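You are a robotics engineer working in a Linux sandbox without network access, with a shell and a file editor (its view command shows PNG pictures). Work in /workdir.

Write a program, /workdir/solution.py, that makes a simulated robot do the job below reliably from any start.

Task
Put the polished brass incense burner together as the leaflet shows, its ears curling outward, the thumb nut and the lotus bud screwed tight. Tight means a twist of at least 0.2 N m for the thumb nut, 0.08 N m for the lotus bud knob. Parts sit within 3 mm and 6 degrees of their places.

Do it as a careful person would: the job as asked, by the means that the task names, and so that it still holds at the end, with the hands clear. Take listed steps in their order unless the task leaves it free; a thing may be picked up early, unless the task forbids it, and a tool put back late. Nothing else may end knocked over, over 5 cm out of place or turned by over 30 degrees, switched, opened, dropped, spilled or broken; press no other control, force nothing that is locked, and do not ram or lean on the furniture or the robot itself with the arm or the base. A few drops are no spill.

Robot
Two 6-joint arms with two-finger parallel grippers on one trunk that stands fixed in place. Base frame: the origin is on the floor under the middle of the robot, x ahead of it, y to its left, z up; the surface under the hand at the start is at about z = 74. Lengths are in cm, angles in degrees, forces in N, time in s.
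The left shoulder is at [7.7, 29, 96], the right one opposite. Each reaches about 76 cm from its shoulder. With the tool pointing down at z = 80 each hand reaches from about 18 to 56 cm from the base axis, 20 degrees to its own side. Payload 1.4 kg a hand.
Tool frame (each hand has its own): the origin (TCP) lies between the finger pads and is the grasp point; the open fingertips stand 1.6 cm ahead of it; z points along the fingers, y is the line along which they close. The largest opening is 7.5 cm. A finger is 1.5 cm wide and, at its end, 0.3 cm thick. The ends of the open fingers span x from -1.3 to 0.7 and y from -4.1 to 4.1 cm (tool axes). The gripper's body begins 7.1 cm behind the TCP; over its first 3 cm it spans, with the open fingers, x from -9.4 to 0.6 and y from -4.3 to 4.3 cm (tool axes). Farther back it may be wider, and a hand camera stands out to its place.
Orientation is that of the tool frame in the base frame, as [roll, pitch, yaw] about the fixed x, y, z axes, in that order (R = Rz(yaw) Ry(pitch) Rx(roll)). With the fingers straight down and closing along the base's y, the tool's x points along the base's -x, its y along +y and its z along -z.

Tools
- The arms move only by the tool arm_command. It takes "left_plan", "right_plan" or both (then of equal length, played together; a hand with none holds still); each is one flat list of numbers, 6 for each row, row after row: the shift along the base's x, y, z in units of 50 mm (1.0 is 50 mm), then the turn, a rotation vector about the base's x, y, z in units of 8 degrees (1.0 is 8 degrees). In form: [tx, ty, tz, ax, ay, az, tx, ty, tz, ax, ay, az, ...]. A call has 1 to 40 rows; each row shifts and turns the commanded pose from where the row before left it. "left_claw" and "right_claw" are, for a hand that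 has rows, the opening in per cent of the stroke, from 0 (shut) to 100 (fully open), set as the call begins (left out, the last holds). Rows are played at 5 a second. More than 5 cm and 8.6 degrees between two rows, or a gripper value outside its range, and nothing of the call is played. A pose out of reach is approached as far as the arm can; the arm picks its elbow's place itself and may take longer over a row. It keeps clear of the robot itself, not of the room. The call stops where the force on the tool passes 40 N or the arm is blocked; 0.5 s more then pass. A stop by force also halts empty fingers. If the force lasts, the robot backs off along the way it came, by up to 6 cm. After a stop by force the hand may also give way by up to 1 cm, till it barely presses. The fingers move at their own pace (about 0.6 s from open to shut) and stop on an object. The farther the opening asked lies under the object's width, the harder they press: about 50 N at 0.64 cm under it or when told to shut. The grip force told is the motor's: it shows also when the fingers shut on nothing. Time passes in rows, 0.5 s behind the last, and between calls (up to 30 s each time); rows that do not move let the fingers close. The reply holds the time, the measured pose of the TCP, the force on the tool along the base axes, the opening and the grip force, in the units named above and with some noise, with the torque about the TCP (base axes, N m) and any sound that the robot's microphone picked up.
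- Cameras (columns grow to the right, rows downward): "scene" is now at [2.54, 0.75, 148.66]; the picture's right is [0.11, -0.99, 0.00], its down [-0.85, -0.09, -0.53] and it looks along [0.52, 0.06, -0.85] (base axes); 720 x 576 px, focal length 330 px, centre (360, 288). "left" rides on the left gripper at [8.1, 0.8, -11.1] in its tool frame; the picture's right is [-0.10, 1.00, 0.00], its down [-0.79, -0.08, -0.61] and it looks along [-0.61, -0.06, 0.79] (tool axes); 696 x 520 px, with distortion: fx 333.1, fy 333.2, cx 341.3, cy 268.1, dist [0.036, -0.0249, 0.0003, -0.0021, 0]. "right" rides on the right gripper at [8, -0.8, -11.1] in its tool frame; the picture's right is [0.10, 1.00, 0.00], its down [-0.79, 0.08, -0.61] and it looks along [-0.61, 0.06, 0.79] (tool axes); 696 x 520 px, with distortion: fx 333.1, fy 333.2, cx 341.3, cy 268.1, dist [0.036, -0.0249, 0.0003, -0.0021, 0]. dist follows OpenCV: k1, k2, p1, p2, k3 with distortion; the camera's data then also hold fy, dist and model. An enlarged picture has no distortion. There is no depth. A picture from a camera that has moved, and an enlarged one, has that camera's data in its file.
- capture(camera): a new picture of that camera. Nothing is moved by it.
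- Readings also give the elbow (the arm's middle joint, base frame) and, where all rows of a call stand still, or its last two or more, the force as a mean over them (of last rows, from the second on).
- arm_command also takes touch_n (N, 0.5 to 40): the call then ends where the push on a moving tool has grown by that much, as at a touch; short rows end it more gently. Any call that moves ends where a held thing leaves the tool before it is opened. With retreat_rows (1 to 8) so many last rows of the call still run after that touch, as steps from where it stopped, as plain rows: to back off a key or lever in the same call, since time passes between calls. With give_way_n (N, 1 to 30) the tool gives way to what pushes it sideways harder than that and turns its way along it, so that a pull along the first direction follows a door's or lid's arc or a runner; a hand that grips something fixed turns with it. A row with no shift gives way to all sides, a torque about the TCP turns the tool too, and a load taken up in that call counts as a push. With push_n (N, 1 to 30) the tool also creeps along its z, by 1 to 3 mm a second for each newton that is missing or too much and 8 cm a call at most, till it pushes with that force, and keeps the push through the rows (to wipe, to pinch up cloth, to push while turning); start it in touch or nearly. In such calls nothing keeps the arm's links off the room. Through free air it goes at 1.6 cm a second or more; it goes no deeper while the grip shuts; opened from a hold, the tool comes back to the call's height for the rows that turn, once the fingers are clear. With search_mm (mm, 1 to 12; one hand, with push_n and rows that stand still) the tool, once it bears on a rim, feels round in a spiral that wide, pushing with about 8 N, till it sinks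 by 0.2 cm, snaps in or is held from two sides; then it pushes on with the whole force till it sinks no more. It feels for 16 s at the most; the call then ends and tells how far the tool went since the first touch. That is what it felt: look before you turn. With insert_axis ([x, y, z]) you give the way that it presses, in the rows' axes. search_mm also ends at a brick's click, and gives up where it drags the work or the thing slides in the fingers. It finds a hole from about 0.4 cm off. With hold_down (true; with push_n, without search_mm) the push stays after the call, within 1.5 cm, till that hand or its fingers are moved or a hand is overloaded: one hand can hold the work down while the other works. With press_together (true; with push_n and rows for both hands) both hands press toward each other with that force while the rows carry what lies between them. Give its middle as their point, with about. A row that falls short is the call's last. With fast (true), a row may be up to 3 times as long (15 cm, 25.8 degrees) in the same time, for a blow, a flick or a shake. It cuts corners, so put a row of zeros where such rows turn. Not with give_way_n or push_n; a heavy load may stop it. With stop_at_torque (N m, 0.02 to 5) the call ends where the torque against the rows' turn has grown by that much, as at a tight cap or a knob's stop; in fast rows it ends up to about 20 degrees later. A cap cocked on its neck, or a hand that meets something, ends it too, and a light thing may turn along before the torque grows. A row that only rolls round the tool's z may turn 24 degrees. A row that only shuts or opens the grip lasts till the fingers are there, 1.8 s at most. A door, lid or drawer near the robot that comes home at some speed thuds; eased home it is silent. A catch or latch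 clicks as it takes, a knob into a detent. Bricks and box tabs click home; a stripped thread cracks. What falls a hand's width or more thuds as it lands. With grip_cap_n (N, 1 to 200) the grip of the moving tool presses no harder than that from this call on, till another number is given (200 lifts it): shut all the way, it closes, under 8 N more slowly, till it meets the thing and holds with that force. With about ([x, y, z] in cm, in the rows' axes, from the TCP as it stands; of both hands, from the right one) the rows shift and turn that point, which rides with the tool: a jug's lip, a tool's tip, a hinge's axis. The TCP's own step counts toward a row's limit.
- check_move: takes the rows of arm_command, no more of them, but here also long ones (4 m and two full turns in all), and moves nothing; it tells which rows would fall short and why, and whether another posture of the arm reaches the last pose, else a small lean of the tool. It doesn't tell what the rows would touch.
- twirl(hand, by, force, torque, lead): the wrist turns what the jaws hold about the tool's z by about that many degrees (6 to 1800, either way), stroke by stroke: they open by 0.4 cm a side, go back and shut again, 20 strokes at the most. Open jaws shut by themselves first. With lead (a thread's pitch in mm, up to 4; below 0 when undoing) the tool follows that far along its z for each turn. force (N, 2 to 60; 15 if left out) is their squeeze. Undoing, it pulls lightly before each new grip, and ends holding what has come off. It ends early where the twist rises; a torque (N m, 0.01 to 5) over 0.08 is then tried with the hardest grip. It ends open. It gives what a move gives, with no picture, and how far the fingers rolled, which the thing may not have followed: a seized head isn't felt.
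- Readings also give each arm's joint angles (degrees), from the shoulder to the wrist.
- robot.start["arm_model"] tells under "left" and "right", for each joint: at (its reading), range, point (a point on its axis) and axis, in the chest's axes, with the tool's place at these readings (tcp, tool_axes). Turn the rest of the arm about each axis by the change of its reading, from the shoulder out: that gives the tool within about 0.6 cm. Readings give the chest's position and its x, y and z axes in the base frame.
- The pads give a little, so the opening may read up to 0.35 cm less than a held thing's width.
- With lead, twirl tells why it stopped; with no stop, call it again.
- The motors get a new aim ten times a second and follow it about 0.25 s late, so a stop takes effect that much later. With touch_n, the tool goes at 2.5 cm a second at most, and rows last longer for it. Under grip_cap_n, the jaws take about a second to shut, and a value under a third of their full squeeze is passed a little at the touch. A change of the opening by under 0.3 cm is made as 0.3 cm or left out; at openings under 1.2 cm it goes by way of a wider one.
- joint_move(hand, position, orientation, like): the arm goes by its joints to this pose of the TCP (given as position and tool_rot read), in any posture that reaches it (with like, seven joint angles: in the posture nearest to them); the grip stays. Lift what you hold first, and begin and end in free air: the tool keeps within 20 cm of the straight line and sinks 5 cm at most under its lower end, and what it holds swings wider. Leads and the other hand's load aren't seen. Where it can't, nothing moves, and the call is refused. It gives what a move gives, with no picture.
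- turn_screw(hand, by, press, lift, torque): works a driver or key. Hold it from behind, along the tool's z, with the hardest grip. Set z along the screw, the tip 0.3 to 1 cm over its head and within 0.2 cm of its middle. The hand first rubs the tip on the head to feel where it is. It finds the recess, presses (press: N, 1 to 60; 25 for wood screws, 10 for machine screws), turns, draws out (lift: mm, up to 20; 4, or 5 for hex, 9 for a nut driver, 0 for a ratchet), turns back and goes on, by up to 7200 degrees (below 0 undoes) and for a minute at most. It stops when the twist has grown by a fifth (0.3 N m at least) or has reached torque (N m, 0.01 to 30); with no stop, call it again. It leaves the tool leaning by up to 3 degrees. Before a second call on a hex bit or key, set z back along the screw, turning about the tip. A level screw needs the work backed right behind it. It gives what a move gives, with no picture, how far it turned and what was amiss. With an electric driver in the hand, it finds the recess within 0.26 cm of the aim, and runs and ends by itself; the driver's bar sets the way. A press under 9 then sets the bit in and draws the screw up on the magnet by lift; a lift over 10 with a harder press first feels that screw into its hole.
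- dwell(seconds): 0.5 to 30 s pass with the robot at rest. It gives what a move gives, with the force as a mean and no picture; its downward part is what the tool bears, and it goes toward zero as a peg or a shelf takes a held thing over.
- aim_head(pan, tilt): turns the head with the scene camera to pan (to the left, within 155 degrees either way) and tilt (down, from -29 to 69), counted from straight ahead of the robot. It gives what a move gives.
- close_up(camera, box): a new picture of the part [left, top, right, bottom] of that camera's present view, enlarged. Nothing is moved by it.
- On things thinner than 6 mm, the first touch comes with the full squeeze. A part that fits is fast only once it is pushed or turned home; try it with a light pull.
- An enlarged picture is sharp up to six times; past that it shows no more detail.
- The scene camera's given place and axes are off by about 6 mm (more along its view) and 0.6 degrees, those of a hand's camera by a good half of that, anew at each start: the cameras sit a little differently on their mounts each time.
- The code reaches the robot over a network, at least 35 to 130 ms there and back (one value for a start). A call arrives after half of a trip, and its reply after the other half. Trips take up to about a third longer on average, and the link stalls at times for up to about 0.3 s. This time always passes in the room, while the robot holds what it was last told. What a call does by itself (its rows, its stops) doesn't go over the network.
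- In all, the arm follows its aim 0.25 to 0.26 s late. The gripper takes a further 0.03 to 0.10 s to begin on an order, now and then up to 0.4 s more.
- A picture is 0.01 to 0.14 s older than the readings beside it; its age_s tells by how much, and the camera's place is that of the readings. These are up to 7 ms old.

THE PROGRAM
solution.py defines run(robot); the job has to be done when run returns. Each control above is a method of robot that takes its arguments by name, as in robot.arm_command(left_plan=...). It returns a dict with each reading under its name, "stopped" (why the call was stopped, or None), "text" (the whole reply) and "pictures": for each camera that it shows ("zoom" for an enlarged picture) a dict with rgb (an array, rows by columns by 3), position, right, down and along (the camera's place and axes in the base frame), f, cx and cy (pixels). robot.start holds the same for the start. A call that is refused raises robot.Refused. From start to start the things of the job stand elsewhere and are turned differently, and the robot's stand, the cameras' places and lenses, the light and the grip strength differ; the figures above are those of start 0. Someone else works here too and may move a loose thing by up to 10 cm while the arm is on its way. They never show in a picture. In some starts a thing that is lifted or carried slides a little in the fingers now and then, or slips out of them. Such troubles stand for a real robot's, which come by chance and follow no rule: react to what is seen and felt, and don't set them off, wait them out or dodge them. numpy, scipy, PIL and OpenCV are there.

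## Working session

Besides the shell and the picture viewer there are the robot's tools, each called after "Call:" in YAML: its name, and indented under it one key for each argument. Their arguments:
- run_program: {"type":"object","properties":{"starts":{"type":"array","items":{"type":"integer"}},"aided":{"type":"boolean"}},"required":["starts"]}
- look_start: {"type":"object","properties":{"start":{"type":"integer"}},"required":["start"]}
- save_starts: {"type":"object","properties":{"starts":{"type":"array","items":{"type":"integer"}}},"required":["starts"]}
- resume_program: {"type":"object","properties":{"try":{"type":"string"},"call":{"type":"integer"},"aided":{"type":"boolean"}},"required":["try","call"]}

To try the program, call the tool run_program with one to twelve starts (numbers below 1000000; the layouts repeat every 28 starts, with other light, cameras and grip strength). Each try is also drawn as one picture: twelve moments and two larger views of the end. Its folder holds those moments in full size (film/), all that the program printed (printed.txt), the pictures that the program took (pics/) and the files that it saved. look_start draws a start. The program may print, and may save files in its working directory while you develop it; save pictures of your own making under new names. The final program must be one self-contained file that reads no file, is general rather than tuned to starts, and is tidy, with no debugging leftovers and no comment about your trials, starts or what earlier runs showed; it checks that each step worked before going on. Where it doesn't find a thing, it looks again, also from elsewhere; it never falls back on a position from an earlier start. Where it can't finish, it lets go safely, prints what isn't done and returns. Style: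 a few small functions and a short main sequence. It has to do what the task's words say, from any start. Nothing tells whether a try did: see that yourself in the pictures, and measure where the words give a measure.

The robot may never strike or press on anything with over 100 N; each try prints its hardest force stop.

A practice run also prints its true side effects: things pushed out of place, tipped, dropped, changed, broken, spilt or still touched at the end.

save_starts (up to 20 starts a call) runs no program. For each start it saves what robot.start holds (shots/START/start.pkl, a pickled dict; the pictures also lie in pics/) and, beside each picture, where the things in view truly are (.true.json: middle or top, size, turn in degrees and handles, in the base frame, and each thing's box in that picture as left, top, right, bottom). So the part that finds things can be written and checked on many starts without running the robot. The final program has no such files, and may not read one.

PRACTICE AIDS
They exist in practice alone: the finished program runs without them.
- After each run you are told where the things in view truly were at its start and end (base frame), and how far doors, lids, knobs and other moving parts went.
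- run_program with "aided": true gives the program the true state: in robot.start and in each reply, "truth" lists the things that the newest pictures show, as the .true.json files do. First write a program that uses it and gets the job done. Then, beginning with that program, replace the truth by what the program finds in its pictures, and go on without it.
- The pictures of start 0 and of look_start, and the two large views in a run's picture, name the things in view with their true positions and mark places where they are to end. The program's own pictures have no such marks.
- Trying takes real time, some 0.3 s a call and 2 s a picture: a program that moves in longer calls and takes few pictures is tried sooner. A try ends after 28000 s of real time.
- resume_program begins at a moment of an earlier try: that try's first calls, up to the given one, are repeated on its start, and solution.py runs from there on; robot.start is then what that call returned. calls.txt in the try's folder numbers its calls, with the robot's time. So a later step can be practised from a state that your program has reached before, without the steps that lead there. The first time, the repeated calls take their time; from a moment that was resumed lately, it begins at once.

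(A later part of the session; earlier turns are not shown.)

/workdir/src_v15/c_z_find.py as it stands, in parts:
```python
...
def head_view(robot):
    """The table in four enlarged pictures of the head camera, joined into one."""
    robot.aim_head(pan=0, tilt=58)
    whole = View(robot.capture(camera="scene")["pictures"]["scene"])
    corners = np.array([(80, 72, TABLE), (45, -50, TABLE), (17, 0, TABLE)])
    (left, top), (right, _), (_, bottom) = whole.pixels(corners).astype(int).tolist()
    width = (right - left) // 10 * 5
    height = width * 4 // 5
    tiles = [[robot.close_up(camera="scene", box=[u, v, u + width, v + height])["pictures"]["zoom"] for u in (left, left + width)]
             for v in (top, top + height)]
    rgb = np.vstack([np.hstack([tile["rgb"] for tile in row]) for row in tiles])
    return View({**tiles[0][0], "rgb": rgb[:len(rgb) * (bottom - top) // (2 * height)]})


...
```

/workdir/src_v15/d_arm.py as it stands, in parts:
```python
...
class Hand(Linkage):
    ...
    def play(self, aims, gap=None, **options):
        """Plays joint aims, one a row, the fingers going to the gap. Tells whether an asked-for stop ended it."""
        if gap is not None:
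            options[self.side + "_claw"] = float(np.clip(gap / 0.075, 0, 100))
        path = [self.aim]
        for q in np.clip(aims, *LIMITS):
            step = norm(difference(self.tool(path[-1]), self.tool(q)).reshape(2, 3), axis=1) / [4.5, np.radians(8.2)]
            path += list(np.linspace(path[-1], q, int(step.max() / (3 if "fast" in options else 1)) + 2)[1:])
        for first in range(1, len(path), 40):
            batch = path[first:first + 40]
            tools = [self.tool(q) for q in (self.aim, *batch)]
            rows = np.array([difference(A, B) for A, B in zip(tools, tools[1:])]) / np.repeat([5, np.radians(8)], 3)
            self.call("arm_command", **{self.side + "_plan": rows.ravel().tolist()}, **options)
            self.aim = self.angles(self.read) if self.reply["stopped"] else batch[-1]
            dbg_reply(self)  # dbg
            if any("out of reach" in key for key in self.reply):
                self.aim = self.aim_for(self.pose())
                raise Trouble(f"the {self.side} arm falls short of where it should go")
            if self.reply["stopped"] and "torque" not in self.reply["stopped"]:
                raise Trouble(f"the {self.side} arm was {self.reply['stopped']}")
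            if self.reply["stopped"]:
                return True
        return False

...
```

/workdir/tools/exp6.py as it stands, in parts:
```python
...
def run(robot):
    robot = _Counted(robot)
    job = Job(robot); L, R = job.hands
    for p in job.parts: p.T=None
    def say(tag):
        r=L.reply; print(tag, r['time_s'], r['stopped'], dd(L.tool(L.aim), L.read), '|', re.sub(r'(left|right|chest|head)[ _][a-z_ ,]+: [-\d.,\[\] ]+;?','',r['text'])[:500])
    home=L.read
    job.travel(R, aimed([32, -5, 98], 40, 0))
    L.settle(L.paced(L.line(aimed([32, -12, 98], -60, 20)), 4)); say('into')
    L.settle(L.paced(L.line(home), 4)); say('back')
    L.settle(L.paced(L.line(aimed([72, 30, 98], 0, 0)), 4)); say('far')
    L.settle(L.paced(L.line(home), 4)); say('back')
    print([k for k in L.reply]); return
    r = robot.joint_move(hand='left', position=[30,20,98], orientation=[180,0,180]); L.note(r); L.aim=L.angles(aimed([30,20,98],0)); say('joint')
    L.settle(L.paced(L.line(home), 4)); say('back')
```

```bash
cd /workdir; sed -n 1,375p src/f_job.py
```

```text
# The job

WORK = pose([28.3, -8.5, TABLE], turn(Z, 116))  # the plinth's pose at which the hands reach every seat
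TRIES = [np.r_[shift * turn(Z, way) @ X, 0, 0, np.radians(yaw)]  # steps from a seat at which a part is let down in turn
         for shift, way, yaw in ((0, 0, 0), (0.04, 0, 0), (0.16, 116, 4), (0.16, 296, -4), (0.16, 26, -4), (0.16, 206, 4))]


def levelled(T, height):
    return pose([*T[:2, 3], height], turn(Z, np.degrees(np.arctan2(T[1, 0], T[0, 0]))))


def drawn(T, x):
    return pose([x, *T[1:3, 3]], T[:3, :3])


class Job:
    def __init__(self, robot):
        self.robot, self.parts = robot, burner()
        self.hands = [Hand(robot, side) for side in ("left", "right")]
        self.plinth, self.built, self.holders, self.spots = self.parts[0], [], [], []
        self.troubled, self.radius = False, 3.5  # whether the last step failed; how far off a first look seeks a part
        self.placed = None  # once the part in work has been let go on the burner: its plan, and its seat on its base

    def other(self, hand):
        return self.hands[hand is self.hands[0]]

    def around(self, *but):
        return [body for body in self.parts + self.holders if body.T is not None and body not in but]

    def obstacles(self, but, *points):
        return cKDTree(np.concatenate([np.zeros((1, 3)), *points, *[body.cloud() for body in self.around(but)]]))

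    def on_burner(self, T):
        return bool(self.built) and T is not None and norm((T - self.plinth.T)[:2, 3]) < 9 and T[2, 3] > TABLE + 1.5

    def final(self, part):
        """The part's pose in the burner, whether it is there yet or not."""
        return part.T if part in self.built else self.final(part.base) @ part.seat

    def seats(self, part):
        """The poses that the part may end in. A plinth that stands far off is first drawn nearer. An ear leaves the other one
        the socket that it sits in, or that it faces from its holder."""
        if part is self.plinth:
            return np.array([WORK if part.T[0, 3] < 55.5 else drawn(part.T, 46)])
        seats = [T @ part.seat for T in spun(self.final(part.base), ROUND if part.symmetry is ROUND else BOTH)]
        for twin in self.around(part):
            if twin in self.parts and twin.flat and part.flat and (twin in self.built or twin.mesh is not twin.shape):
                seats = [min(seats, key=lambda T: T[:3, 0] @ twin.T[:3, 0])]
        return np.array(seats)

    def giving(self):
        """The gripper that holds a part out, if one does."""
        return [Body(mesh, hand.pose()) for hand in self.hands if hand.held for mesh in (Mesh(*fingers(hand.gap)), PALM)]

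    def plan(self, part, free, regrips=3):
        part.T, tree, seats = evened(part), self.obstacles(part), self.seats(part)
        if self.giving():
            worth = np.minimum(taking_worth(self.other(free[0]), free[0], seats), facing_worth(free[0], part.T[None], part.takes))
            plan = best_grasp(free[0], part, tree, seats, worth, 0)
        else:
            plan = best_plan(part, self.hands, free, tree, seats, self.spots, regrips)
        if plan.grasp is None:
            raise Trouble(f"the {part.name} can't be reached")
        dbg('plan', part.name, round(float(plan.merit), 2), plan.hand.side, plan.regrips, 'use', plan.use, *[np.degrees(plan.hand.joints(T)).round().astype(int) for T in (plan.start @ plan.take, plan.goal @ plan.grasp)], plan.goal[:3, 3].round(), plan.goal[:3, 2].round(1))  # dbg
        return plan

    # Moving through the air

    def travel(self, hand, goal):
        """Goes to the goal by the joints, in an arch high enough to clear what stands on the table."""
        other = self.other(hand)
        tree, points = self.obstacles(hand.held, apply(other.pose(), other.cloud(other.gap))), hand.cloud(hand.gap)
        t = np.linspace(0, 1, 21)
        share = np.clip(1.3 * t - 0.15, 0, 1)[:, None]
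        level = [hand.tool(q) for q in (1 - share) * hand.angles(hand.pose()) + share * hand.angles(goal)]
        enough = min(2.5, *[0.8 * hand.clearance(tree, points, T) for T in (level[0], goal)])
        paths = []
        for height in (0, 3, 6, 9, 12, 16):
            arch = [raised(T, height * min(1, 5 * s, 5 - 5 * s)) for T, s in zip(level, t)]
            arch = [hand.tool(np.clip(hand.angles(T), *LIMITS)) for T in arch[1:-1]] + [goal]
            room = min(min(hand.clearance(tree, points, T), apply(T, points)[:, 2].min() - TABLE - 0.5) for T in arch[1:-2])
            paths.append((min(enough, room) - height / 1000, arch))
        dbg('travel', hand.side, goal[:3, 3], np.degrees(hand.joints(goal)).round(), [round(float(p[0]), 1) for p in paths], level=2)  # dbg
        hand.move(max(paths, key=lambda path: path[0])[1], 2.5 if hand.held else 4)

    def park(self, hand, elsewhere=False):
        """Takes the hand out of the head's sight of the table."""
        side = np.sign(hand.base[1])
        T = aimed([16, 56 * side, 102], 68 * side) if elsewhere else aimed([26, 44 * side, 98], 30 * side)
        if norm(difference(hand.pose(), T)[:3]) > 6:
            self.travel(hand, T)

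    def lookout(self, hand, lean=45):
        """The hand's pose beside the burner in which its camera looks across at it."""
        side, middle = np.sign(hand.base[1]), (self.plinth.T if self.built else WORK)[:3, 3]
        poses = [about(middle, turn(Z, -side * swing)) @ aimed(middle + [4, 22 * side, 21], -93 * side, lean) for swing in within(30)]
        return poses[np.argmax(np.minimum(hand.ease(np.array(poses)), 0.7) - np.abs(within(30)) / 100)]

    def watch(self, hand, lean=45):
        hand.error = hand.sure_error
        T = self.lookout(hand, lean)
        if norm(difference(hand.pose(), T) * [1, 1, 1, 10, 10, 10]) > 4.5:
            self.travel(hand, T)
            hand.grip(7.5)

    # Seeing

    def find_burner(self, view, mask):
        """Finds the burner, as far as it is built, and moves what is on it along."""
        parts = self.built + [part for part in self.parts if part not in self.built and self.placed and self.on_burner(part.T)]
        local = [inv(self.plinth.T) @ part.T for part in parts]
        whole = Mesh(*[apply(T, stack) for T, part in zip(local, self.built) for stack in part.shape.stacks])
        _, found = find(view, mask, Body(whole, self.plinth.T), [(whole, UP, ROUND)])
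        if found is not None:
            found = min(spun(levelled(found, TABLE), BOTH), key=lambda T: norm(difference(T, self.plinth.T)))
            dbg('burner', dd(self.plinth.T, found))  # dbg
            for T, part in zip(local, parts):
                part.T = found @ T
        for part in parts:
            mask[silhouette(view, part, 0.5)] = 0

    def survey(self, elsewhere=False):
        """Finds the burner and the loose parts from the head."""
        for hand in self.hands:
            self.park(hand, elsewhere)
        view = head_view(self.robot)
        mask, self.spots = brass(view), bare_spots(view)
        if self.built:
            self.find_burner(view, mask)
        for holder in self.holders:
            _, holder.T = match(view, mask, holder.mesh, likeliest(view, holder, [holder.T], (), 2.5)[0])
        loose = [part for part in self.parts if part not in self.built]
        stays = {part: 0 if part.T is None else match(view, mask, part.mesh, part.T)[0] for part in loose}
        for part in sorted(loose, key=lambda p: (max(p.shape.breadth, 3), stays[p]), reverse=True):
            mesh, T = find(view, mask, part, part.rests, part.props)
            if T is not None or not self.on_burner(part.T):
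                part.mesh, part.T = mesh, T
        dbg_view('survey', [view], self.around())  # dbg
        dbg('survey', len(self.spots), [(p.name[:6], None if p.T is None else p.middle().round().tolist() + [round(float(p.T[2, 2]), 2)]) for p in self.parts if p not in self.built])  # dbg

    def search(self, part, anyway=False):
        """Looks with each hand's camera for a part that the head doesn't see."""
        for hand in self.hands * (part.T is None or anyway):
            self.park(self.other(hand))
            self.watch(hand, 20)
            view = hand.picture(apply(WORK, [(0, 0, 0), (-3, -6, 0)]), 15)
            if self.built:
                register(view, self.built, [], 3)
            mask = brass(view)
            for body in self.around():
                mask[silhouette(view, body, 0.6)] = 0
            mesh, T = find(view, mask, Body(part.shape), part.rests, part.props)
            dbg_view('search', [view], self.around() + [Body(mesh, T)] * (T is not None))  # dbg
            if T is not None:
                part.mesh, part.T = mesh, T
                return
        if part.T is None:
            raise Trouble(f"the {part.name} is not in sight")

    def look(self, hand, part, radius):
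        """Finds a part in the hand's picture, and gives the view with the pose that it has by the part."""
        view = hand.picture(part.cloud(), radius)
        others = [body for body in self.around(part) + self.giving() if norm(body.middle() - part.middle()) < 14]
        shown = see_loose(view, part, others, radius).share
        dbg_view('look ' + part.name, [view], [part], others)  # dbg
        dbg('look', part.name, round(shown, 2), 'jump', dd(hand.pose(), view.fingers.T), 'part', part.middle(), part.T[:3, 2], part.T[2, 1].round(3), dbg_truth(self, part))  # dbg
        if shown < 0.56:
            raise Trouble(f"the {part.name} is not where it was")
        if norm((view.fingers.T - hand.read)[:2, 3]) > 3.5:  # more than the readings are ever off: the part has been moved
            shift = pose((hand.pose() - view.fingers.T)[:3, 3] * [1, 1, 0])
            view.T, part.T = shift @ view.T, shift @ part.T
        return view

    def observe(self, hand, part, radius):
        """Finds the part, held over the burner or standing on it, in the pictures of both hands."""
        helper, before = self.other(hand), hand.pose()
        if hand.held:
            hand.check_grip(part)
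            part.T = before @ inv(hand.grasp)
        points = np.concatenate([part.cloud(), part.base.cloud()])
        own = hand.picture(points, radius)
        side = helper.picture(points if part.symmetry is ROUND else np.concatenate([points, self.plinth.cloud()]), radius)
        built = sorted(self.built, key=lambda body: body is not part.base)
        burner = [Body(body.mesh, body.T) for body in built]
        seen = Body(part.mesh, part.T)
        match = locate(own, side, seen, burner, bool(hand.held), radius)
        seen.name = part.name  # dbg
        dbg_view('observe ' + part.name, [own, side], [seen, *burner], [own.fingers])  # dbg
        dbg('observe', match.of_views, match.of_bodies[:2], 'jump', dd(before, own.fingers.T), 'slid', dd(inv(hand.grasp), inv(own.fingers.T) @ seen.T) if hand.held else '')  # dbg
        if match.of_views.min() < 0.52 or match.of_bodies[0] < 0.4:
            raise Trouble(f"the {part.name} is not seen where it should be")
        for body, fitted in zip([part, *built], [seen, *burner]):
            body.T = fitted.T
        hand.learn(own)
        helper.learn(side)
        hand.sure_error, helper.sure_error = hand.error, helper.error
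        if hand.held:
            hand.grasp = inv(part.T) @ hand.pose()

    # Taking and setting down

    def hover(self, part, regrips):
        """Brings the free hand that is better placed over the part, planning anew by what it sees. Gives the last plan."""
        free = [hand for hand in self.hands if not hand.held]
        plan = self.plan(part, free, regrips)
        for _ in range(5):
            hand = plan.hand
            if not self.giving():
                self.park(self.other(hand))
            hand.grip(opening(part))
            self.travel(hand, vantage(plan, part, self.obstacles(part)))
            hand.learn(self.look(hand, part, self.radius))
            plan = self.plan(part, [hand], regrips)
            if plan.merit < 0.35:
                plan = self.plan(part, free, regrips)
            off = difference(hand.pose(), backed(plan.start @ plan.take, 5.5 + part.proud))
            if plan.hand is hand and norm(off[:3]) < 2.5 + ASIDE * edge_on(plan, part) and norm(off[3:]) < 0.25:
                return plan
        raise Trouble(f"the hand doesn't come to rest over the {part.name}")

    def pick(self, part, regrips=3):
        """Grips the part. Gives the plan."""
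        self.search(part)
        plan = self.hover(part, regrips)
        hand = plan.hand
        part.T = plan.start
        hand.reach(backed(part.T @ plan.take, 5.5 if edge_on(plan, part) else 2.5), 0.4)
        if not edge_on(plan, part):
            hand.learn(self.look(hand, part, 1.2))
        if part.T[:3, 2] @ plan.start[:3, 2] < 0.85:
            raise Trouble(f"the {part.name} lies otherwise than it seemed to")
        take = evened(part) @ plan.take
        if plan.use == SEAT:
            hand.reach(take, 0.2)
        else:
            hand.grip(opening(part, plan.use))
            hand.reach(backed(take, 2.5), 0.15)
            hand.move([take, raised(take, -0.6)], 1, gain=0)
        hand.grip(0)
        dbg('grip', part.name, hand.gap, hand.reply[hand.side + '_gripper_force'], dd(take, hand.pose()))  # dbg
        hand.check_grip(part)
        hand.take(part, plan.grasp)
        return plan

    def draw_out(self, hand):
        """Rights the held ear, which leans in its holder, and draws it out. If it jams and the board weighs the hand down,
        it is let down again and tried at another lean."""
        part, ear = hand.held, hand.pose() @ inv(hand.grasp)
        self.holders.append(Body(Mesh(HOLDER), part.T))
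        part.mesh = part.shape
        for lean in (-1.5, 0, -3):
            T = ear @ about(0.9 * Z, turn(Y, lean)) @ hand.grasp
            hand.move([T], gain=0)
            hand.move(hand.line(raised(T, 2.6)), 0.6, gain=0)
            dbg('draw', dd(T, hand.pose()))  # dbg
            if (hand.pose() - T)[2, 3] > 1.5:
                return
        hand.move([T], gain=0)
        self.release(hand)
        raise Trouble(f"the {part.name} jams in its holder")

    def lift(self, hand, height):
        hand.move(hand.line(raised(hand.pose(), height)), 1)
        dbg('lift', hand.gap, np.degrees(hand.droop - hand.empty_droop))  # dbg
        hand.check_grip(hand.held)

    def release(self, hand):
        """Lets go of a part that has come to rest, and draws back."""
        part, T = hand.held, hand.pose()
        part.T = T @ inv(hand.grasp)
        hand.unload()
        hand.move([T], gain=0)
        hand.grip(part.width + 1.2)
        hand.move(hand.line(backed(hand.pose(), 5.5)), 1.5)

    def sink(self, hand, seat, depth):
        """Lets the held part straight down till it is depth cm over the seat, or till it catches. Gives its height."""
        above, step = hand.height(seat), np.clip(hand.held.entry / 3, 0.6, 1.2) if depth >= 0 else 1.2
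        goal = above
        while depth + 0.1 < above < goal + 0.55 * step and goal > depth - 0.4:
            goal = max(above - step, depth - 0.4)
            hand.move(hand.line(raised(seat, goal) @ hand.grasp), 0.25, gain=0)
            above = hand.height(seat)
            dbg('   sink', round(goal, 2), dd(seat, hand.pose() @ inv(hand.grasp)), hand.gap)  # dbg
        return above

    def hand_over(self, giver):
        """Passes the held part to the other hand. Gives that hand's plan."""
        part, hand = giver.held, self.other(giver)
        giver.error, hand.error = giver.sure_error, hand.sure_error
        self.travel(giver, meeting(giver, hand, self.obstacles(part), self.seats(part)))
        giver.check_grip(part)
        part.T = giver.pose() @ inv(giver.grasp)
        plan = self.pick(part)
        self.release(giver)
        self.park(giver)
        hand.error = hand.sure_error
        return plan

    def put_down(self, hand, goal):
        """Sets the held part down on the table."""
        part = hand.held
        self.park(self.other(hand))
        self.travel(hand, raised(goal @ hand.grasp, 3))
        self.sink(hand, goal, -3)
        self.release(hand)
        part.T = settled(part, part.T)
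        self.spots = [spot for spot in self.spots if norm(spot - part.middle()) > 8]
        view = self.look(hand, part, 2.5)
        part.T = settled(part, hand.pose() @ inv(view.fingers.T) @ part.T)

    def let_go(self, hand):
        """Leaves the hand empty and drawn back. What it still holds is set down on the table first."""
        part = hand.held
        if part and hand.holds(part) and part.lays:
            self.lift(hand, 2 + part.entry * self.on_burner(hand.pose() @ inv(hand.grasp)))
            self.put_down(hand, nearest_lay_down(hand, self.obstacles(part), self.spots))
        elif part and hand.holds(part):
            self.release(hand)
        elif part or hand.gap < 7:
            if part:
                hand.unload()
            hand.grip(min(7.5, hand.gap + 1.5))
            hand.move(hand.line(backed(hand.pose(), 3)), 1.5, gain=0)

    def take_up(self, part, regrips):
        """Lifts the part and, if it needs another grip, sets it down where it can get that. Gives the plan."""
        plan = self.pick(part, regrips)
        if part.mesh is not part.shape:
            self.draw_out(plan.hand)
        self.lift(plan.hand, 4 + part.entry * self.on_burner(part.T) - plan.hand.height(part.T))
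        if plan.regrips:
            self.put_down(plan.hand, plan.goal)
        return plan

    def fetch(self, part):
        """Gets the part into a hand in a grasp that suits its seat. Gives the plan."""
        regrips = 3
        for _ in range(6):
            plan = self.take_up(part, regrips)
            if not plan.regrips:
                return self.hand_over(plan.hand) if plan.use == OFFER else plan
            regrips = plan.regrips - 1
        raise Trouble(f"no grip on the {part.name} suits its seat")

    def stand_up(self, part):
        """Sets a part that lies on its foot, so that it can't roll off the table while others are taken from beside it."""
        for regrips in (2, 1, 1):
            if part.T is not None and abs(part.T[2, 2]) < 0.3:
                self.take_up(part, regrips)

    def recover(self, part, thorough):
        """Empties the hands and finds everything anew. If thorough, it looks from elsewhere, and farther round."""
        for hand in sorted(self.hands, key=lambda hand: hand.held is not None):
            self.let_go(hand)
            hand.error = hand.sure_error
            hand.start_afresh()
        self.survey(elsewhere=thorough)
        self.radius = 6 if thorough else 3.5
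        if thorough and self.on_burner(part.T):
            self.search(part, anyway=True)

    # Building

    def prepare(self, part):
        """Looks over the table, learns where the hands' cameras sit, and makes sure of the first part."""
        self.survey()
        for hand in self.hands:
            hand.calibrate()
        self.search(part)
        checkpoint(self, 'survey')  # dbg

    def plinth_miss(self):
```

```bash
cd /workdir; sed -n 375,555p src/f_job.py; cat src/g_run.py
```

```text
    def plinth_miss(self):
        """How far the plinth is from its working place, 10 degrees counting as 1.5 cm."""
        self.search(self.plinth)
        self.plinth.T = min(spun(levelled(self.plinth.T, TABLE), BOTH), key=lambda T: norm(difference(T, WORK)))
        return norm(difference(self.plinth.T, WORK) * [1, 1, 0, 0, 0, 9])

    def drag(self, hand, goal):
        """Takes the tool to the goal, aiming beyond it by as much as its load holds it back."""
        lag = np.zeros(3)
        for _ in range(3):
            hand.move(hand.line(pose(lag) @ goal), 1.2, gain=0)
            lag = np.clip(lag + 0.7 * (goal - hand.pose())[:3, 3] * [1, 1, 0], -3, 3)
        dbg('drag', dd(goal, hand.pose()), lag)  # dbg

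    def bring_plinth(self):
        """Slides the plinth to where both hands reach over it, bearing most of its weight."""
        for allowed in (1.5, 2.2, 2.8):
            if self.plinth_miss() < allowed:
                return
            plan = self.pick(self.plinth)
            for T in (drawn(self.plinth.T, plan.goal[0, 3]), plan.goal):
                self.drag(plan.hand, T @ plan.grasp)
            self.release(plan.hand)
            self.survey()
        if self.plinth_miss() > 3:
            raise Trouble("the plinth doesn't get to where the hands reach over it")

    def align(self, hand, seat):
        """Brings the held part just over its seat."""
        part = hand.held
        goal = raised(seat, part.entry + 0.7)
        for _ in range(4):
            hand.reach(goal @ hand.grasp, 0.15)
            self.observe(hand, part, 1.2)
            miss = difference(part.T, goal)
            dbg('   miss', miss[:3], np.degrees(miss[3:]))  # dbg
            if norm(miss[:3]) < 0.4 and norm(miss[3:]) < 0.04:
                return
        raise Trouble(f"the {part.name} doesn't stay over its place")

    def feel_in(self, hand, seat):
        """Lets the held part down into its seat, or onto the start of its thread. Where it catches, it is rubbed round
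        lightly, then lifted a little and tried beside."""
        part, depth, above = hand.held, THREAD * (hand.held.twist > 0), hand.held.entry - 0.15
        for T in (nudged(seat, step) for step in TRIES):
            hand.reach(raised(T, above + 0.35) @ hand.grasp, 0.1)
            above = self.sink(hand, T, depth)
            if above > depth + 0.12:
                hand.rub(raised(T, above) @ hand.grasp)
                dbg('   rub', dd(seat, hand.pose() @ inv(hand.grasp)))  # dbg
                self.sink(hand, T, depth)
            self.observe(hand, part, 0.8)
            dbg('   seated', dd(seat, part.T), dbg_truth(self, part))  # dbg
            above = hand.height(seat)
            if norm((part.T - seat)[:2, 3]) > max(0.6, part.entry / 4):
                break
            if above < depth + min(0.35, (part.entry - depth) / 2):
                return
        raise Trouble(f"the {part.name} doesn't go in")

    def sweep(self, hand, part, seat):
        """Turns the hand over the seat to learn what keeps it on the thread's axis through a stroke.
        Gives the joint aims for an angle of the stroke, a height over the seat and a push."""
        stations, extra = (STROKE, STROKE / 2, 0), []
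        for start, end in zip((0, *stations), stations):
            way = spun(raised(seat, part.entry + 1.5), -np.linspace(start, end, 13)[1:])
            hand.move([T @ hand.grasp for T in way])
            self.observe(hand, part, 1.5)
            extra.append(hand.aim_for(way[-1] @ hand.grasp) - hand.angles(way[-1] @ hand.grasp))
        extra = np.polyfit(stations, extra, 2)

        def aim(angle, height, press=0):
            T = raised(spun(seat, [-angle])[0], height) @ hand.grasp
            return hand.angles(T) + np.polyval(extra, angle) + hand.bearing(T, inv(hand.grasp)[:3, 3], -press)
        return aim

    def stroke(self, hand, part, aim, height, degrees, twist):
        """Grips, presses and turns. Gives how far it turned before the twist stopped it."""
        press = part.press if height < THREAD / 2 else LIGHT
        hand.play([aim(0, height)] * 4, gap=0)
        hand.check_grip(part)
        hand.play([aim(0, height, share * press) for share in (0.4, 0.8, 1)])
        angles = np.linspace(0, degrees, int(degrees / 7.2) + 1)
        if hand.play([aim(angle, height, press) for angle in angles], stop_at_torque=twist):
            degrees = min(degrees - 1, degrees - np.degrees(aim(degrees, height) - hand.aim)[5])
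        dbg('   stroke', round(height, 2), round(degrees), hand.reply[hand.side + '_ft_force'], hand.reply[hand.side + '_torque'], hand.gap, dbg_truth(self, part))  # dbg
        hand.play([aim(degrees, height)] * 2)
        return degrees

    def swing_back(self, hand, part, aim, height, degrees):
        """Lets go after a stroke and turns back, over the part."""
        hand.play([aim(degrees, height + up) for up in (0, 0, 0, 0.9, 1.8)], gap=part.width + 1.6)
        hand.play([aim(angle, height + 1.8) for angle in np.linspace(degrees, 0, int(abs(degrees) / 18) + 2)], fast=True)

    def screw(self, plan, part, seat, aim):
        """Turns the part down its thread till its twist stops two strokes running, then gives it a firm last turn."""
        hand, stops, height = plan.hand, 0, max(0, (part.T - seat)[2, 3])
        for count in range(1, 25):
            if not hand.holds(part):
                hand.grasp = plan.grasp
                hand.settle([aim(0, height + up) for up in (1.8, 1.2, 0.6, 0)])
                dbg('   drift', (hand.pose() - raised(seat, height) @ hand.grasp)[:3, 3])  # dbg
                hand.note_drift(raised(seat, height) @ hand.grasp)
            degrees = self.stroke(hand, part, aim, height, *((45, 1.5 * part.twist) if stops == 2 else (STROKE, part.twist)))
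            self.swing_back(hand, part, aim, height, degrees)
            height = max(0, height - PITCH * degrees / 360)
            part.T = raised(seat, height)
            if stops == 2:
                return hand.move(hand.line(backed(hand.pose(), 3.5)), 1.5)
            stops = stops + 1 if degrees < (60 if stops else STROKE) else 0
            if count % 7 == 0:
                self.observe(hand, part, 1)
                height = max(0, (part.T - seat)[2, 3])
                dbg('   height', dd(seat, part.T))  # dbg
                if height > THREAD - 0.15:
                    raise Trouble(f"the {part.name} doesn't go down its thread")
        raise Trouble(f"the {part.name} doesn't get tight")

    def confirm(self, hand, part, seat):
        """Checks that the part, let go, sits in its seat."""
        self.observe(hand, part, 1.5)
        miss, self.placed = difference(seat, part.T), None
        dbg('   confirm', dd(seat, part.T), dbg_truth(self, part))  # dbg
        if norm(miss[:2]) > 0.6 or miss[2] > 0.3 or norm(miss[3:5]) > 0.12:
            raise Trouble(f"the {part.name} doesn't sit in its place")
        part.T = levelled(part.T, part.T[2, 3])

    def approach(self, hand, part, seat):
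        self.travel(hand, raised(seat, part.entry + 2.5) @ hand.grasp)
        self.watch(self.other(hand))
        self.observe(hand, part, self.radius + 0.5)

    def insert(self, hand, part, seat):
        """Puts the held part in its seat, or on the start of its thread. Gives the aims for its strokes."""
        for tries_left in (2, 1, 0):
            try:
                self.approach(hand, part, seat)
                aim = self.sweep(hand, part, seat) if part.twist else None
                self.align(hand, seat)
                self.feel_in(hand, seat)
                return aim
            except Trouble as trouble:
                dbg('AGAIN', trouble)  # dbg
                if not (tries_left and hand.holds(part)):
                    raise trouble
                self.lift(hand, max(1, part.entry + 2 - hand.height(seat)))

    def install(self, part):
        plan = self.fetch(part)
        hand, seat = plan.hand, plan.goal
        aim = self.insert(hand, part, seat)
        self.placed = plan, inv(part.base.T) @ seat
        if part.twist:
            hand.unload()
            self.screw(plan, part, seat, aim)
        else:
            self.release(hand)
        self.confirm(hand, part, seat)

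    def resume(self, part):
        """Goes on with a part that has been let go on the burner. If one like it lies on the table, that is taken next."""
        placed = plan, local = self.placed
        hand, seat = plan.hand, part.base.T @ local
        if not self.on_burner(part.T):
            self.placed, part.mesh, part.T = None, part.shape, seat
        hand.grip(opening(part))
        self.approach(hand, part, seat)
        if part.twist and norm((part.T - seat)[:3, 3]) < THREAD + 0.1:
            self.placed = placed
            self.screw(plan, part, seat, self.sweep(hand, part, seat))
        self.confirm(hand, part, seat)

    def add(self, part):
        if part is self.plinth:
            self.bring_plinth()
        elif self.placed:
            self.resume(part)
        else:
            self.install(part)
        self.built.append(part)
        checkpoint(self, part.name.replace(' ', '_'))  # dbg


# The main sequence

SETBACKS = Trouble, ValueError, IndexError  # the last two arise where a picture or a plan turns out empty


def persist(job, step, part, attempts=12):
    """Does a step, with a fresh look and a new try each time that it fails. Tells whether it worked."""
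    job.radius = 3.5
    for attempt in range(attempts):
        try:
            if job.troubled:
                job.recover(part, thorough=attempt % 3 == 2)
            step(part)
            job.troubled = False
            return True
        except (*SETBACKS, job.robot.Refused) as trouble:
            job.troubled = True
            print(f"Trying again: {trouble}.")
            dbg('TROUBLE', trouble)  # dbg
    return False


def build(job, *parts):
    return all(persist(job, job.add, part) for part in parts)


def clear_hands(job):
    for hand in job.hands:
        for step in (job.let_go, job.park):
            try:
                step(hand)
            except (*SETBACKS, job.robot.Refused) as trouble:
                print(f"While drawing back, {trouble}.")


def run(robot):
    job = Job(robot)
    plinth, stem, bowl, nut, *ears, lid, bud = job.parts
    if persist(job, job.prepare, plinth) and build(job, plinth, stem, bowl):
        persist(job, job.stand_up, bud, attempts=3)
        build(job, nut, *ears, lid, bud)
    clear_hands(job)
    undone = [part.name for part in job.parts if part not in job.built]
    print("Not in place: " + ", ".join(undone) + "." if undone else "The incense burner is put together.")
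```

```bash
cd /workdir; cat > /tmp/mont.py <<'E'
import sys, glob, os
from PIL import Image, ImageDraw
d, lo, hi, out = sys.argv[1], int(sys.argv[2]), int(sys.argv[3]), sys.argv[4]
fs=[f for f in sorted(glob.glob(d+'/pics/*_zoom.png')) if lo<=int(os.path.basename(f)[:3])<=hi]
sc={int(os.path.basename(f)[:3]) for f in glob.glob(d+'/pics/*_scene.png')}
fs=[f for f in fs if not any(0<int(os.path.basename(f)[:3])-s<=4 for s in sc)]
W,H=310,232;n=5
im=Image.new('RGB',(W*n,H*((len(fs)+n-1)//n)))
for i,f in enumerate(fs):
    t=Image.open(f).convert('RGB').resize((W,H)); ImageDraw.Draw(t).text((3,3),os.path.basename(f)[:3],fill=(255,255,0))
    im.paste(t,((i%n)*W,(i//n)*H))
im.save(out)
E
python3 /tmp/mont.py runs/060_start109 364 560 /tmp/m109.png
```

```text
(no output)
```

View /tmp/m109.png

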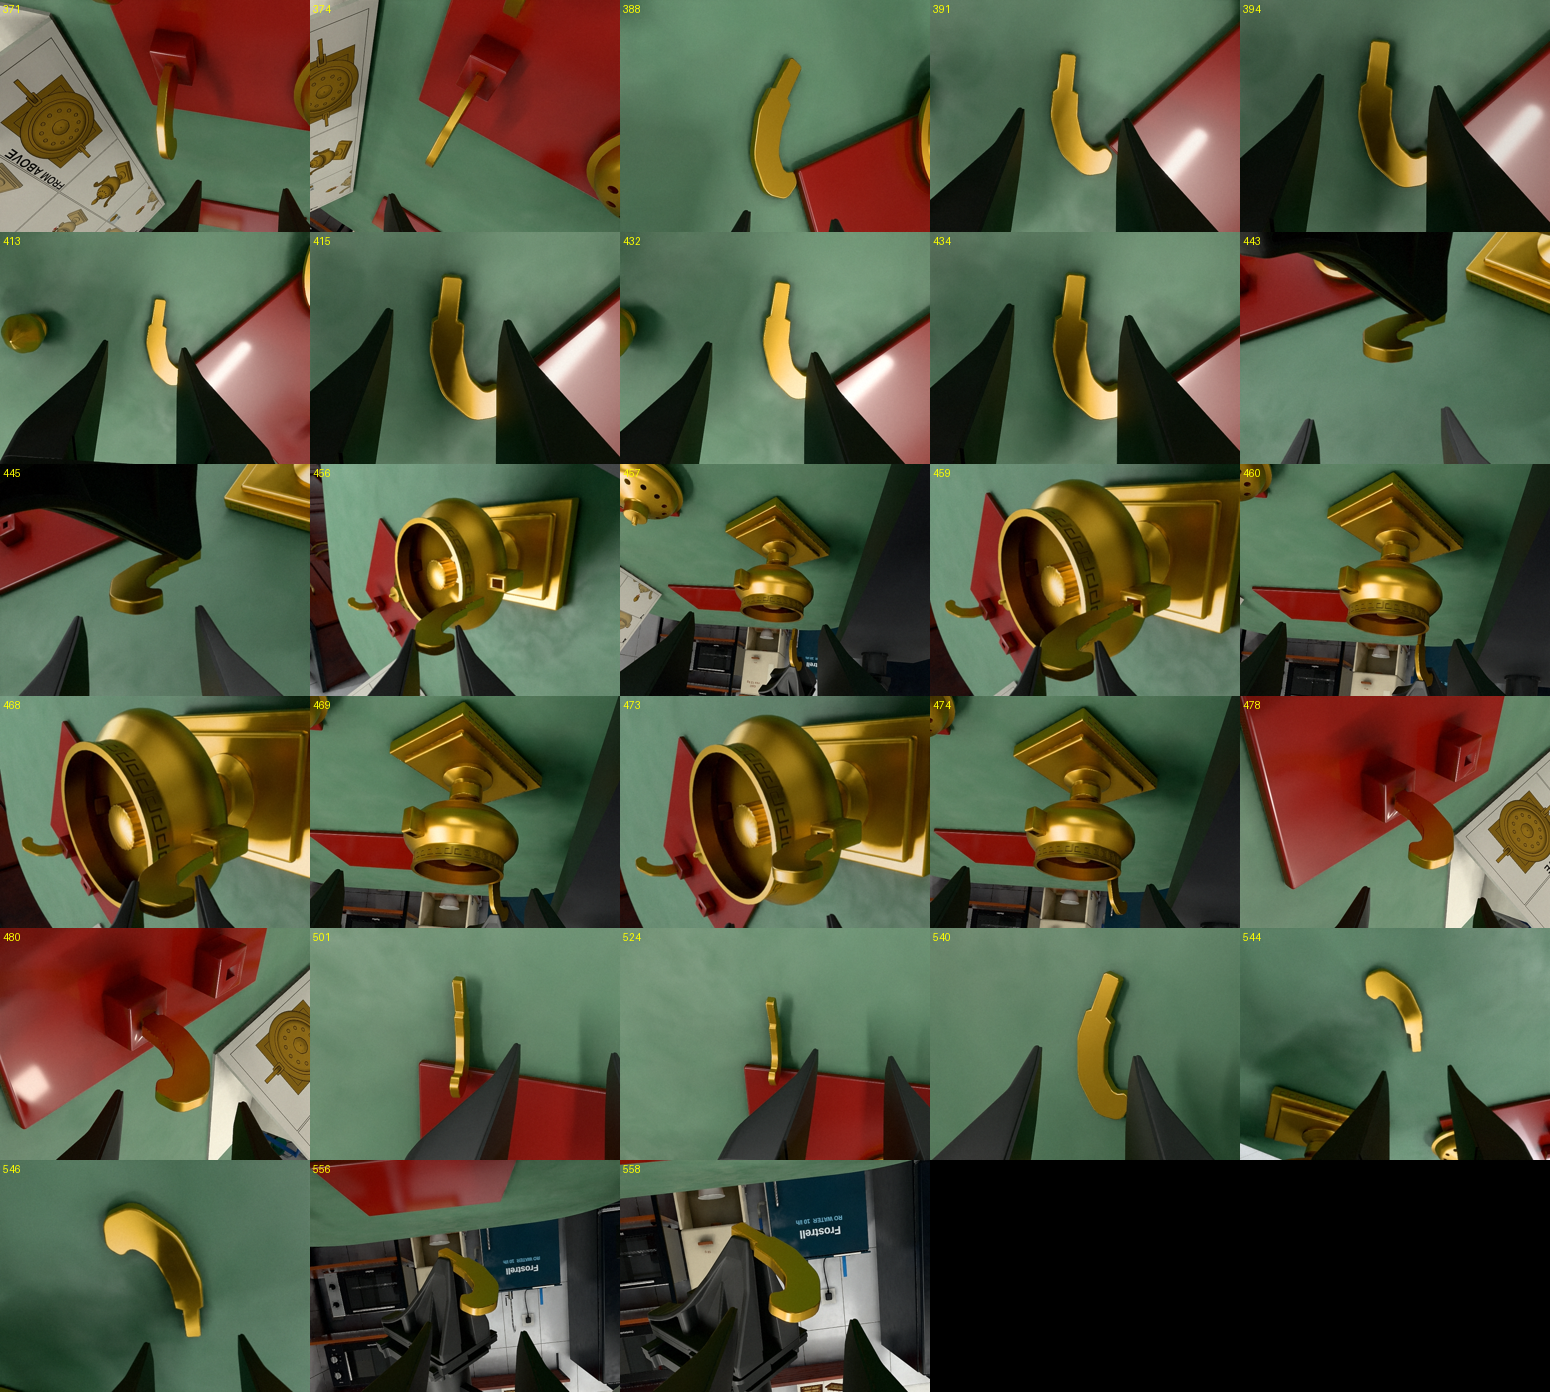

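```bash
cd /workdir; cat > /tmp/mont2.py <<'E'
import sys, glob, os
from PIL import Image, ImageDraw
d, lo, hi, out = sys.argv[1], int(sys.argv[2]), int(sys.argv[3]), sys.argv[4]
fs=[f for f in sorted(glob.glob(d+'/pics/*_scene.png')) if lo<=int(os.path.basename(f)[:3])<=hi]
W,H=300,200;n=5
im=Image.new('RGB',(W*n,H*((len(fs)+n-1)//n)))
for i,f in enumerate(fs):
    t=Image.open(f).convert('RGB').crop((180,170,540,410)).resize((W,H)); ImageDraw.Draw(t).text((3,3),os.path.basename(f)[:3],fill=(255,255,0))
    im.paste(t,((i%n)*W,(i//n)*H))
im.save(out)
E
python3 /tmp/mont2.py runs/060_start108 0 400 /tmp/m108.png; awk '$2<620' runs/060_start108/calls.txt | awk '{printf "%s:%d:%s ", $1,$2,$4} END {print ""}' | sed 's/arm_command/A/g; s/capture/c/g; s/close_up/z/g; s/aim_head/h/g; s/joint_move/J/g' | cut -c1-2500
```

```text
1:5:A 2:7:h 3:7:c 4:7:z 5:7:z 6:7:z 7:7:z 8:15:z 9:16:z 10:18:A 11:24:A 12:25:z 13:27:A 14:30:A 15:31:z 16:35:A 17:35:z 18:39:A 19:41:A 20:49:A 21:53:A 22:57:A 23:64:A 24:68:A 25:71:A 26:75:A 27:77:A 28:81:A 29:87:A 30:88:h 31:88:c 32:89:z 33:89:z 34:89:z 35:89:z 36:95:A 37:102:A 38:102:z 39:104:A 40:108:A 41:108:z 42:112:A 43:112:z 44:116:A 45:118:A 46:123:A 47:127:A 48:130:A 49:134:A 50:138:A 51:142:A 52:146:A 53:148:A 54:152:A 55:158:A 56:159:h 57:159:c 58:160:z 59:160:z 60:160:z 61:160:z 62:168:A 63:175:A 64:175:z 65:177:A 66:181:A 67:181:z 68:186:A 69:186:z 70:189:A 71:192:A 72:196:A 73:200:A 74:203:A 75:207:A 76:211:A 77:215:A 78:219:A 79:221:A 80:225:A 81:231:A 82:232:h 83:233:c 84:233:z 85:233:z 86:233:z 87:233:z 88:238:A 89:242:A 90:243:h 91:243:c 92:243:z 93:243:z 94:243:z 95:243:z 96:249:A 97:256:A 98:256:z 99:258:A 100:262:A 101:262:z 102:266:A 103:266:z 104:270:A 105:274:A 106:276:A 107:280:A 108:284:A 109:288:A 110:292:A 111:295:A 112:299:A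 113:303:A 114:304:A 115:308:A 116:315:A 117:316:h 118:316:c 119:316:z 120:317:z 121:317:z 122:317:z 123:323:A 124:329:A 125:329:z 126:332:A 127:335:A 128:335:z 129:340:A 130:340:z 131:343:A 132:345:A 133:350:A 134:353:A 135:357:A 136:361:A 137:364:A 138:368:A 139:371:A 140:373:A 141:377:A 142:384:A 143:385:h 144:385:c 145:385:z 146:385:z 147:386:z 148:386:z 149:391:A 150:397:A 151:397:z 152:400:A 153:403:A 154:404:z 155:408:A 156:408:z 157:412:A 158:414:A 159:418:A 160:421:A 161:425:A 162:428:A 163:432:A 164:435:A 165:439:A 166:441:A 167:445:A 168:451:A 169:453:h 170:453:c 171:453:z 172:453:z 173:453:z 174:453:z 175:459:A 176:463:A 177:468:A 178:473:A 179:474:h 180:474:c 181:475:z 182:475:z 183:475:z 184:475:z 185:483:A 186:485:A 187:493:A 188:493:z 189:495:A 190:499:A 191:499:z 192:504:A 193:504:z 194:507:A 195:509:A 196:514:A 197:517:A 198:521:A 199:524:A 200:528:A 201:532:A 202:535:A 203:537:A 204:541:A 205:548:A 206:549:h 207:549:c 208:549:z 209:549:z 210:549:z 211:550:z 212:557:A 213:563:A 214:563:z 215:566:A 216:570:A 217:571:A 218:575:A 219:581:A 220:582:h 221:582:c 222:582:z 223:582:z 224:582:z 225:582:z 226:590:A 227:596:A 228:596:z 229:598:A 230:602:A 231:602:z 232:607:A 233:607:z 234:610:A 235:612:A 236:617:A 
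```

View /tmp/m108.png

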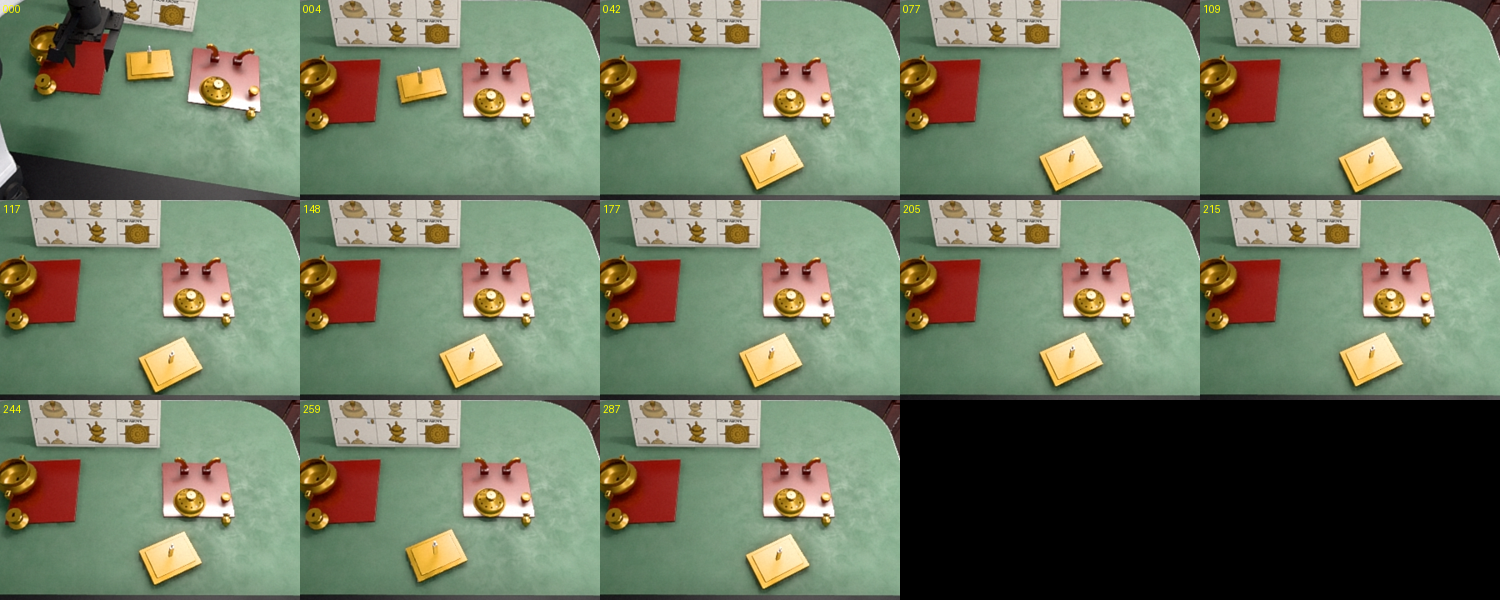

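```bash
cd /workdir; cat tools/main_dev.py; cat tools/build.py | head -50; cat src/x_dbg.py
```

```text
_run = run
def run(robot):
    robot = _Counted(robot)
    if not STATE: return _run(robot)
    job = restore(robot, STATE)
    for part in job.parts:
        if part.name == 'thumb nut' and part not in job.built: persist(job, job.stand_up, job.parts[-1], 3)
        if part not in job.built and not build(job, part): break
    clear_hands(job)
"""build.py final | dev MAIN.py [checkpoint.pkl]"""
import sys,glob,base64
src=''.join(open(f).read() for f in sorted(glob.glob('/workdir/src/[a-w]_*.py')))
if sys.argv[1]=='final':
    src=''.join(l for l in src.splitlines(True) if not l.rstrip().endswith('# dbg'))
else:
    src+=open('/workdir/src/x_dbg.py').read()
    if len(sys.argv)>3:
        import pickle; print('resume at call',pickle.load(open(sys.argv[3],'rb'))['call'])
        src+=f"import base64\nSTATE=_pickle.loads(base64.b64decode({base64.b64encode(open(sys.argv[3],'rb').read())!r}))\n"
    else: src+='STATE=None\n'
    src+=open(sys.argv[2]).read()
compile(src,'solution.py','exec'); open('/workdir/solution.py','w').write(src)


import time as _time, pickle as _pickle
np.set_printoptions(suppress=True, linewidth=220, precision=2)
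_N = [0]; _LOG = open('log.txt', 'w'); _T0 = _time.time(); _CALLS = [0]
def dd(A, B):
    d = difference(A, B); return np.r_[d[:3], np.degrees(d[3:])]
def dbg(*a, level=1):
    print(f'[{_CALLS[0]} {_time.time()-_T0:.0f}s]', *a, file=_LOG, flush=True) if level == 1 else print('      .', *a, file=_LOG, flush=True)
def dbg_reply(hand):
    r = hand.reply
    odd = [k for k in r if 'reach' in k or not k.startswith(('left', 'right', 'chest', 'head')) and k not in ('stops so far', 'stopped', 'text', 'time_s', 'truth', 'pictures')]
    if odd or r['stopped']: dbg('REPLY', r['stopped'], [(k, r[k]) for k in odd])
def dbg_view(tag, views, bodies, others=()):
    ims = []
    for view in views:
        im = view.rgb.astype(np.uint8); o = [*bodies, *others] + ([view.fingers] if hasattr(view, 'fingers') else [])
        for b in bodies:
            P, D = visible(view, b, o, 400)
            if len(P) < 1: continue
            for p, _, oo, ss in zip(*nearest_edges(view, b, P, D, 2.5)):
                cv2.circle(im, tuple(np.round(p * 16).astype(int).tolist()), 14, (0, 255, 255) if abs(oo) < 1.5 and ss > .3 else (255, 0, 255), -1, cv2.LINE_AA, 4)
        ims.append(im[::-1, ::-1] if hasattr(view, 'fingers') else im)
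    _N[0] += 1; name = f"d{_N[0]:03d}_{tag.replace(' ', '_')}"
    h = min(len(i) for i in ims); cv2.imwrite(name + '.jpg', np.hstack([i[:h] for i in ims])[..., ::-1], [1, 88])
    _pickle.dump(dict(call=_CALLS[0], views=[(v.T, v.read, v.f, v.centre, v.call, (v.fingers.T, v.gap) if hasattr(v, 'fingers') else None) for v in views], bodies=[(getattr(b, 'name', None) or _NAMES.get(len(b.mesh.faces), ''), b.T) for b in bodies]), open(name + '.pkl', 'wb'))
class _Counted:
    def __init__(s, r): s._r = r
    def __getattr__(s, k):
        f = getattr(s._r, k)
        if k in ('start', 'Refused'): return f
        def g(**a):
            _CALLS[0] += 1; return f(**a)
        return g
_vi = View.__init__
def _view_init(s, p): _vi(s, p); s.call = _CALLS[0]
View.__init__ = _view_init
def checkpoint(job, name):
    st = dict(call=_CALLS[0], built=[p.name for p in job.built], parts=[(p.T, [r[0] for r in p.rests].index(p.mesh) if p.mesh is not p.shape else -1) for p in job.parts], holders=[b.T for b in job.holders], spots=job.spots,
              hands=[{k: (v.name if isinstance(v, Part) else v) for k, v in h.__dict__.items() if k not in ('robot', 'reply', 'lens')} for h in job.hands],
              lens=[{k: (v if k != 'rgb' else v.shape) for k, v in h.lens.items()} for h in job.hands])
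    _pickle.dump(st, open(f'ck_{name}.pkl', 'wb')); dbg('CHECKPOINT', name, 'call', _CALLS[0])
def restore(robot, st):
    job = Job.__new__(Job); job.robot, job.parts = robot, burner(); by = {p.name: p for p in job.parts}; job.plinth = job.parts[0]; job.placed = None;  job.troubled, job.radius = False, 3.5; _CALLS[0] = st['call']
    for p, (T, h) in zip(job.parts, st['parts']):
        p.T = T; p.mesh = p.shape if h < 0 else p.rests[h][0]
    job.built = [by[n] for n in st['built']]; job.holders = [Body(Mesh(HOLDER), T) for T in st['holders']]; job.spots = st['spots']; job.hands = []
    for d, lens in zip(st['hands'], st['lens']):
        h = Hand.__new__(Hand); h.__dict__.update(d); h.robot = robot; h.sure_error = d.get('sure_error', h.error); h.lens = {**lens, 'rgb': np.zeros(lens['rgb'])}; h.held = by.get(h.held); job.hands.append(h)
    return job
_NAMES = {len(p.shape.faces): p.name for p in burner()}
def dbg_truth(job, part):
    if 'truth' not in job.robot.start: return ''
    t = job.robot.capture(camera='right')['truth']; f = lambda n: min([x for x in t if n in x['name']], key=lambda x: norm(x['centre'] - part.middle()), default=None)
    return [x and (x['centre'], x['tilt'], x['yaw']) for x in (f(part.name.split()[-1]), f(part.base.name))]
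```

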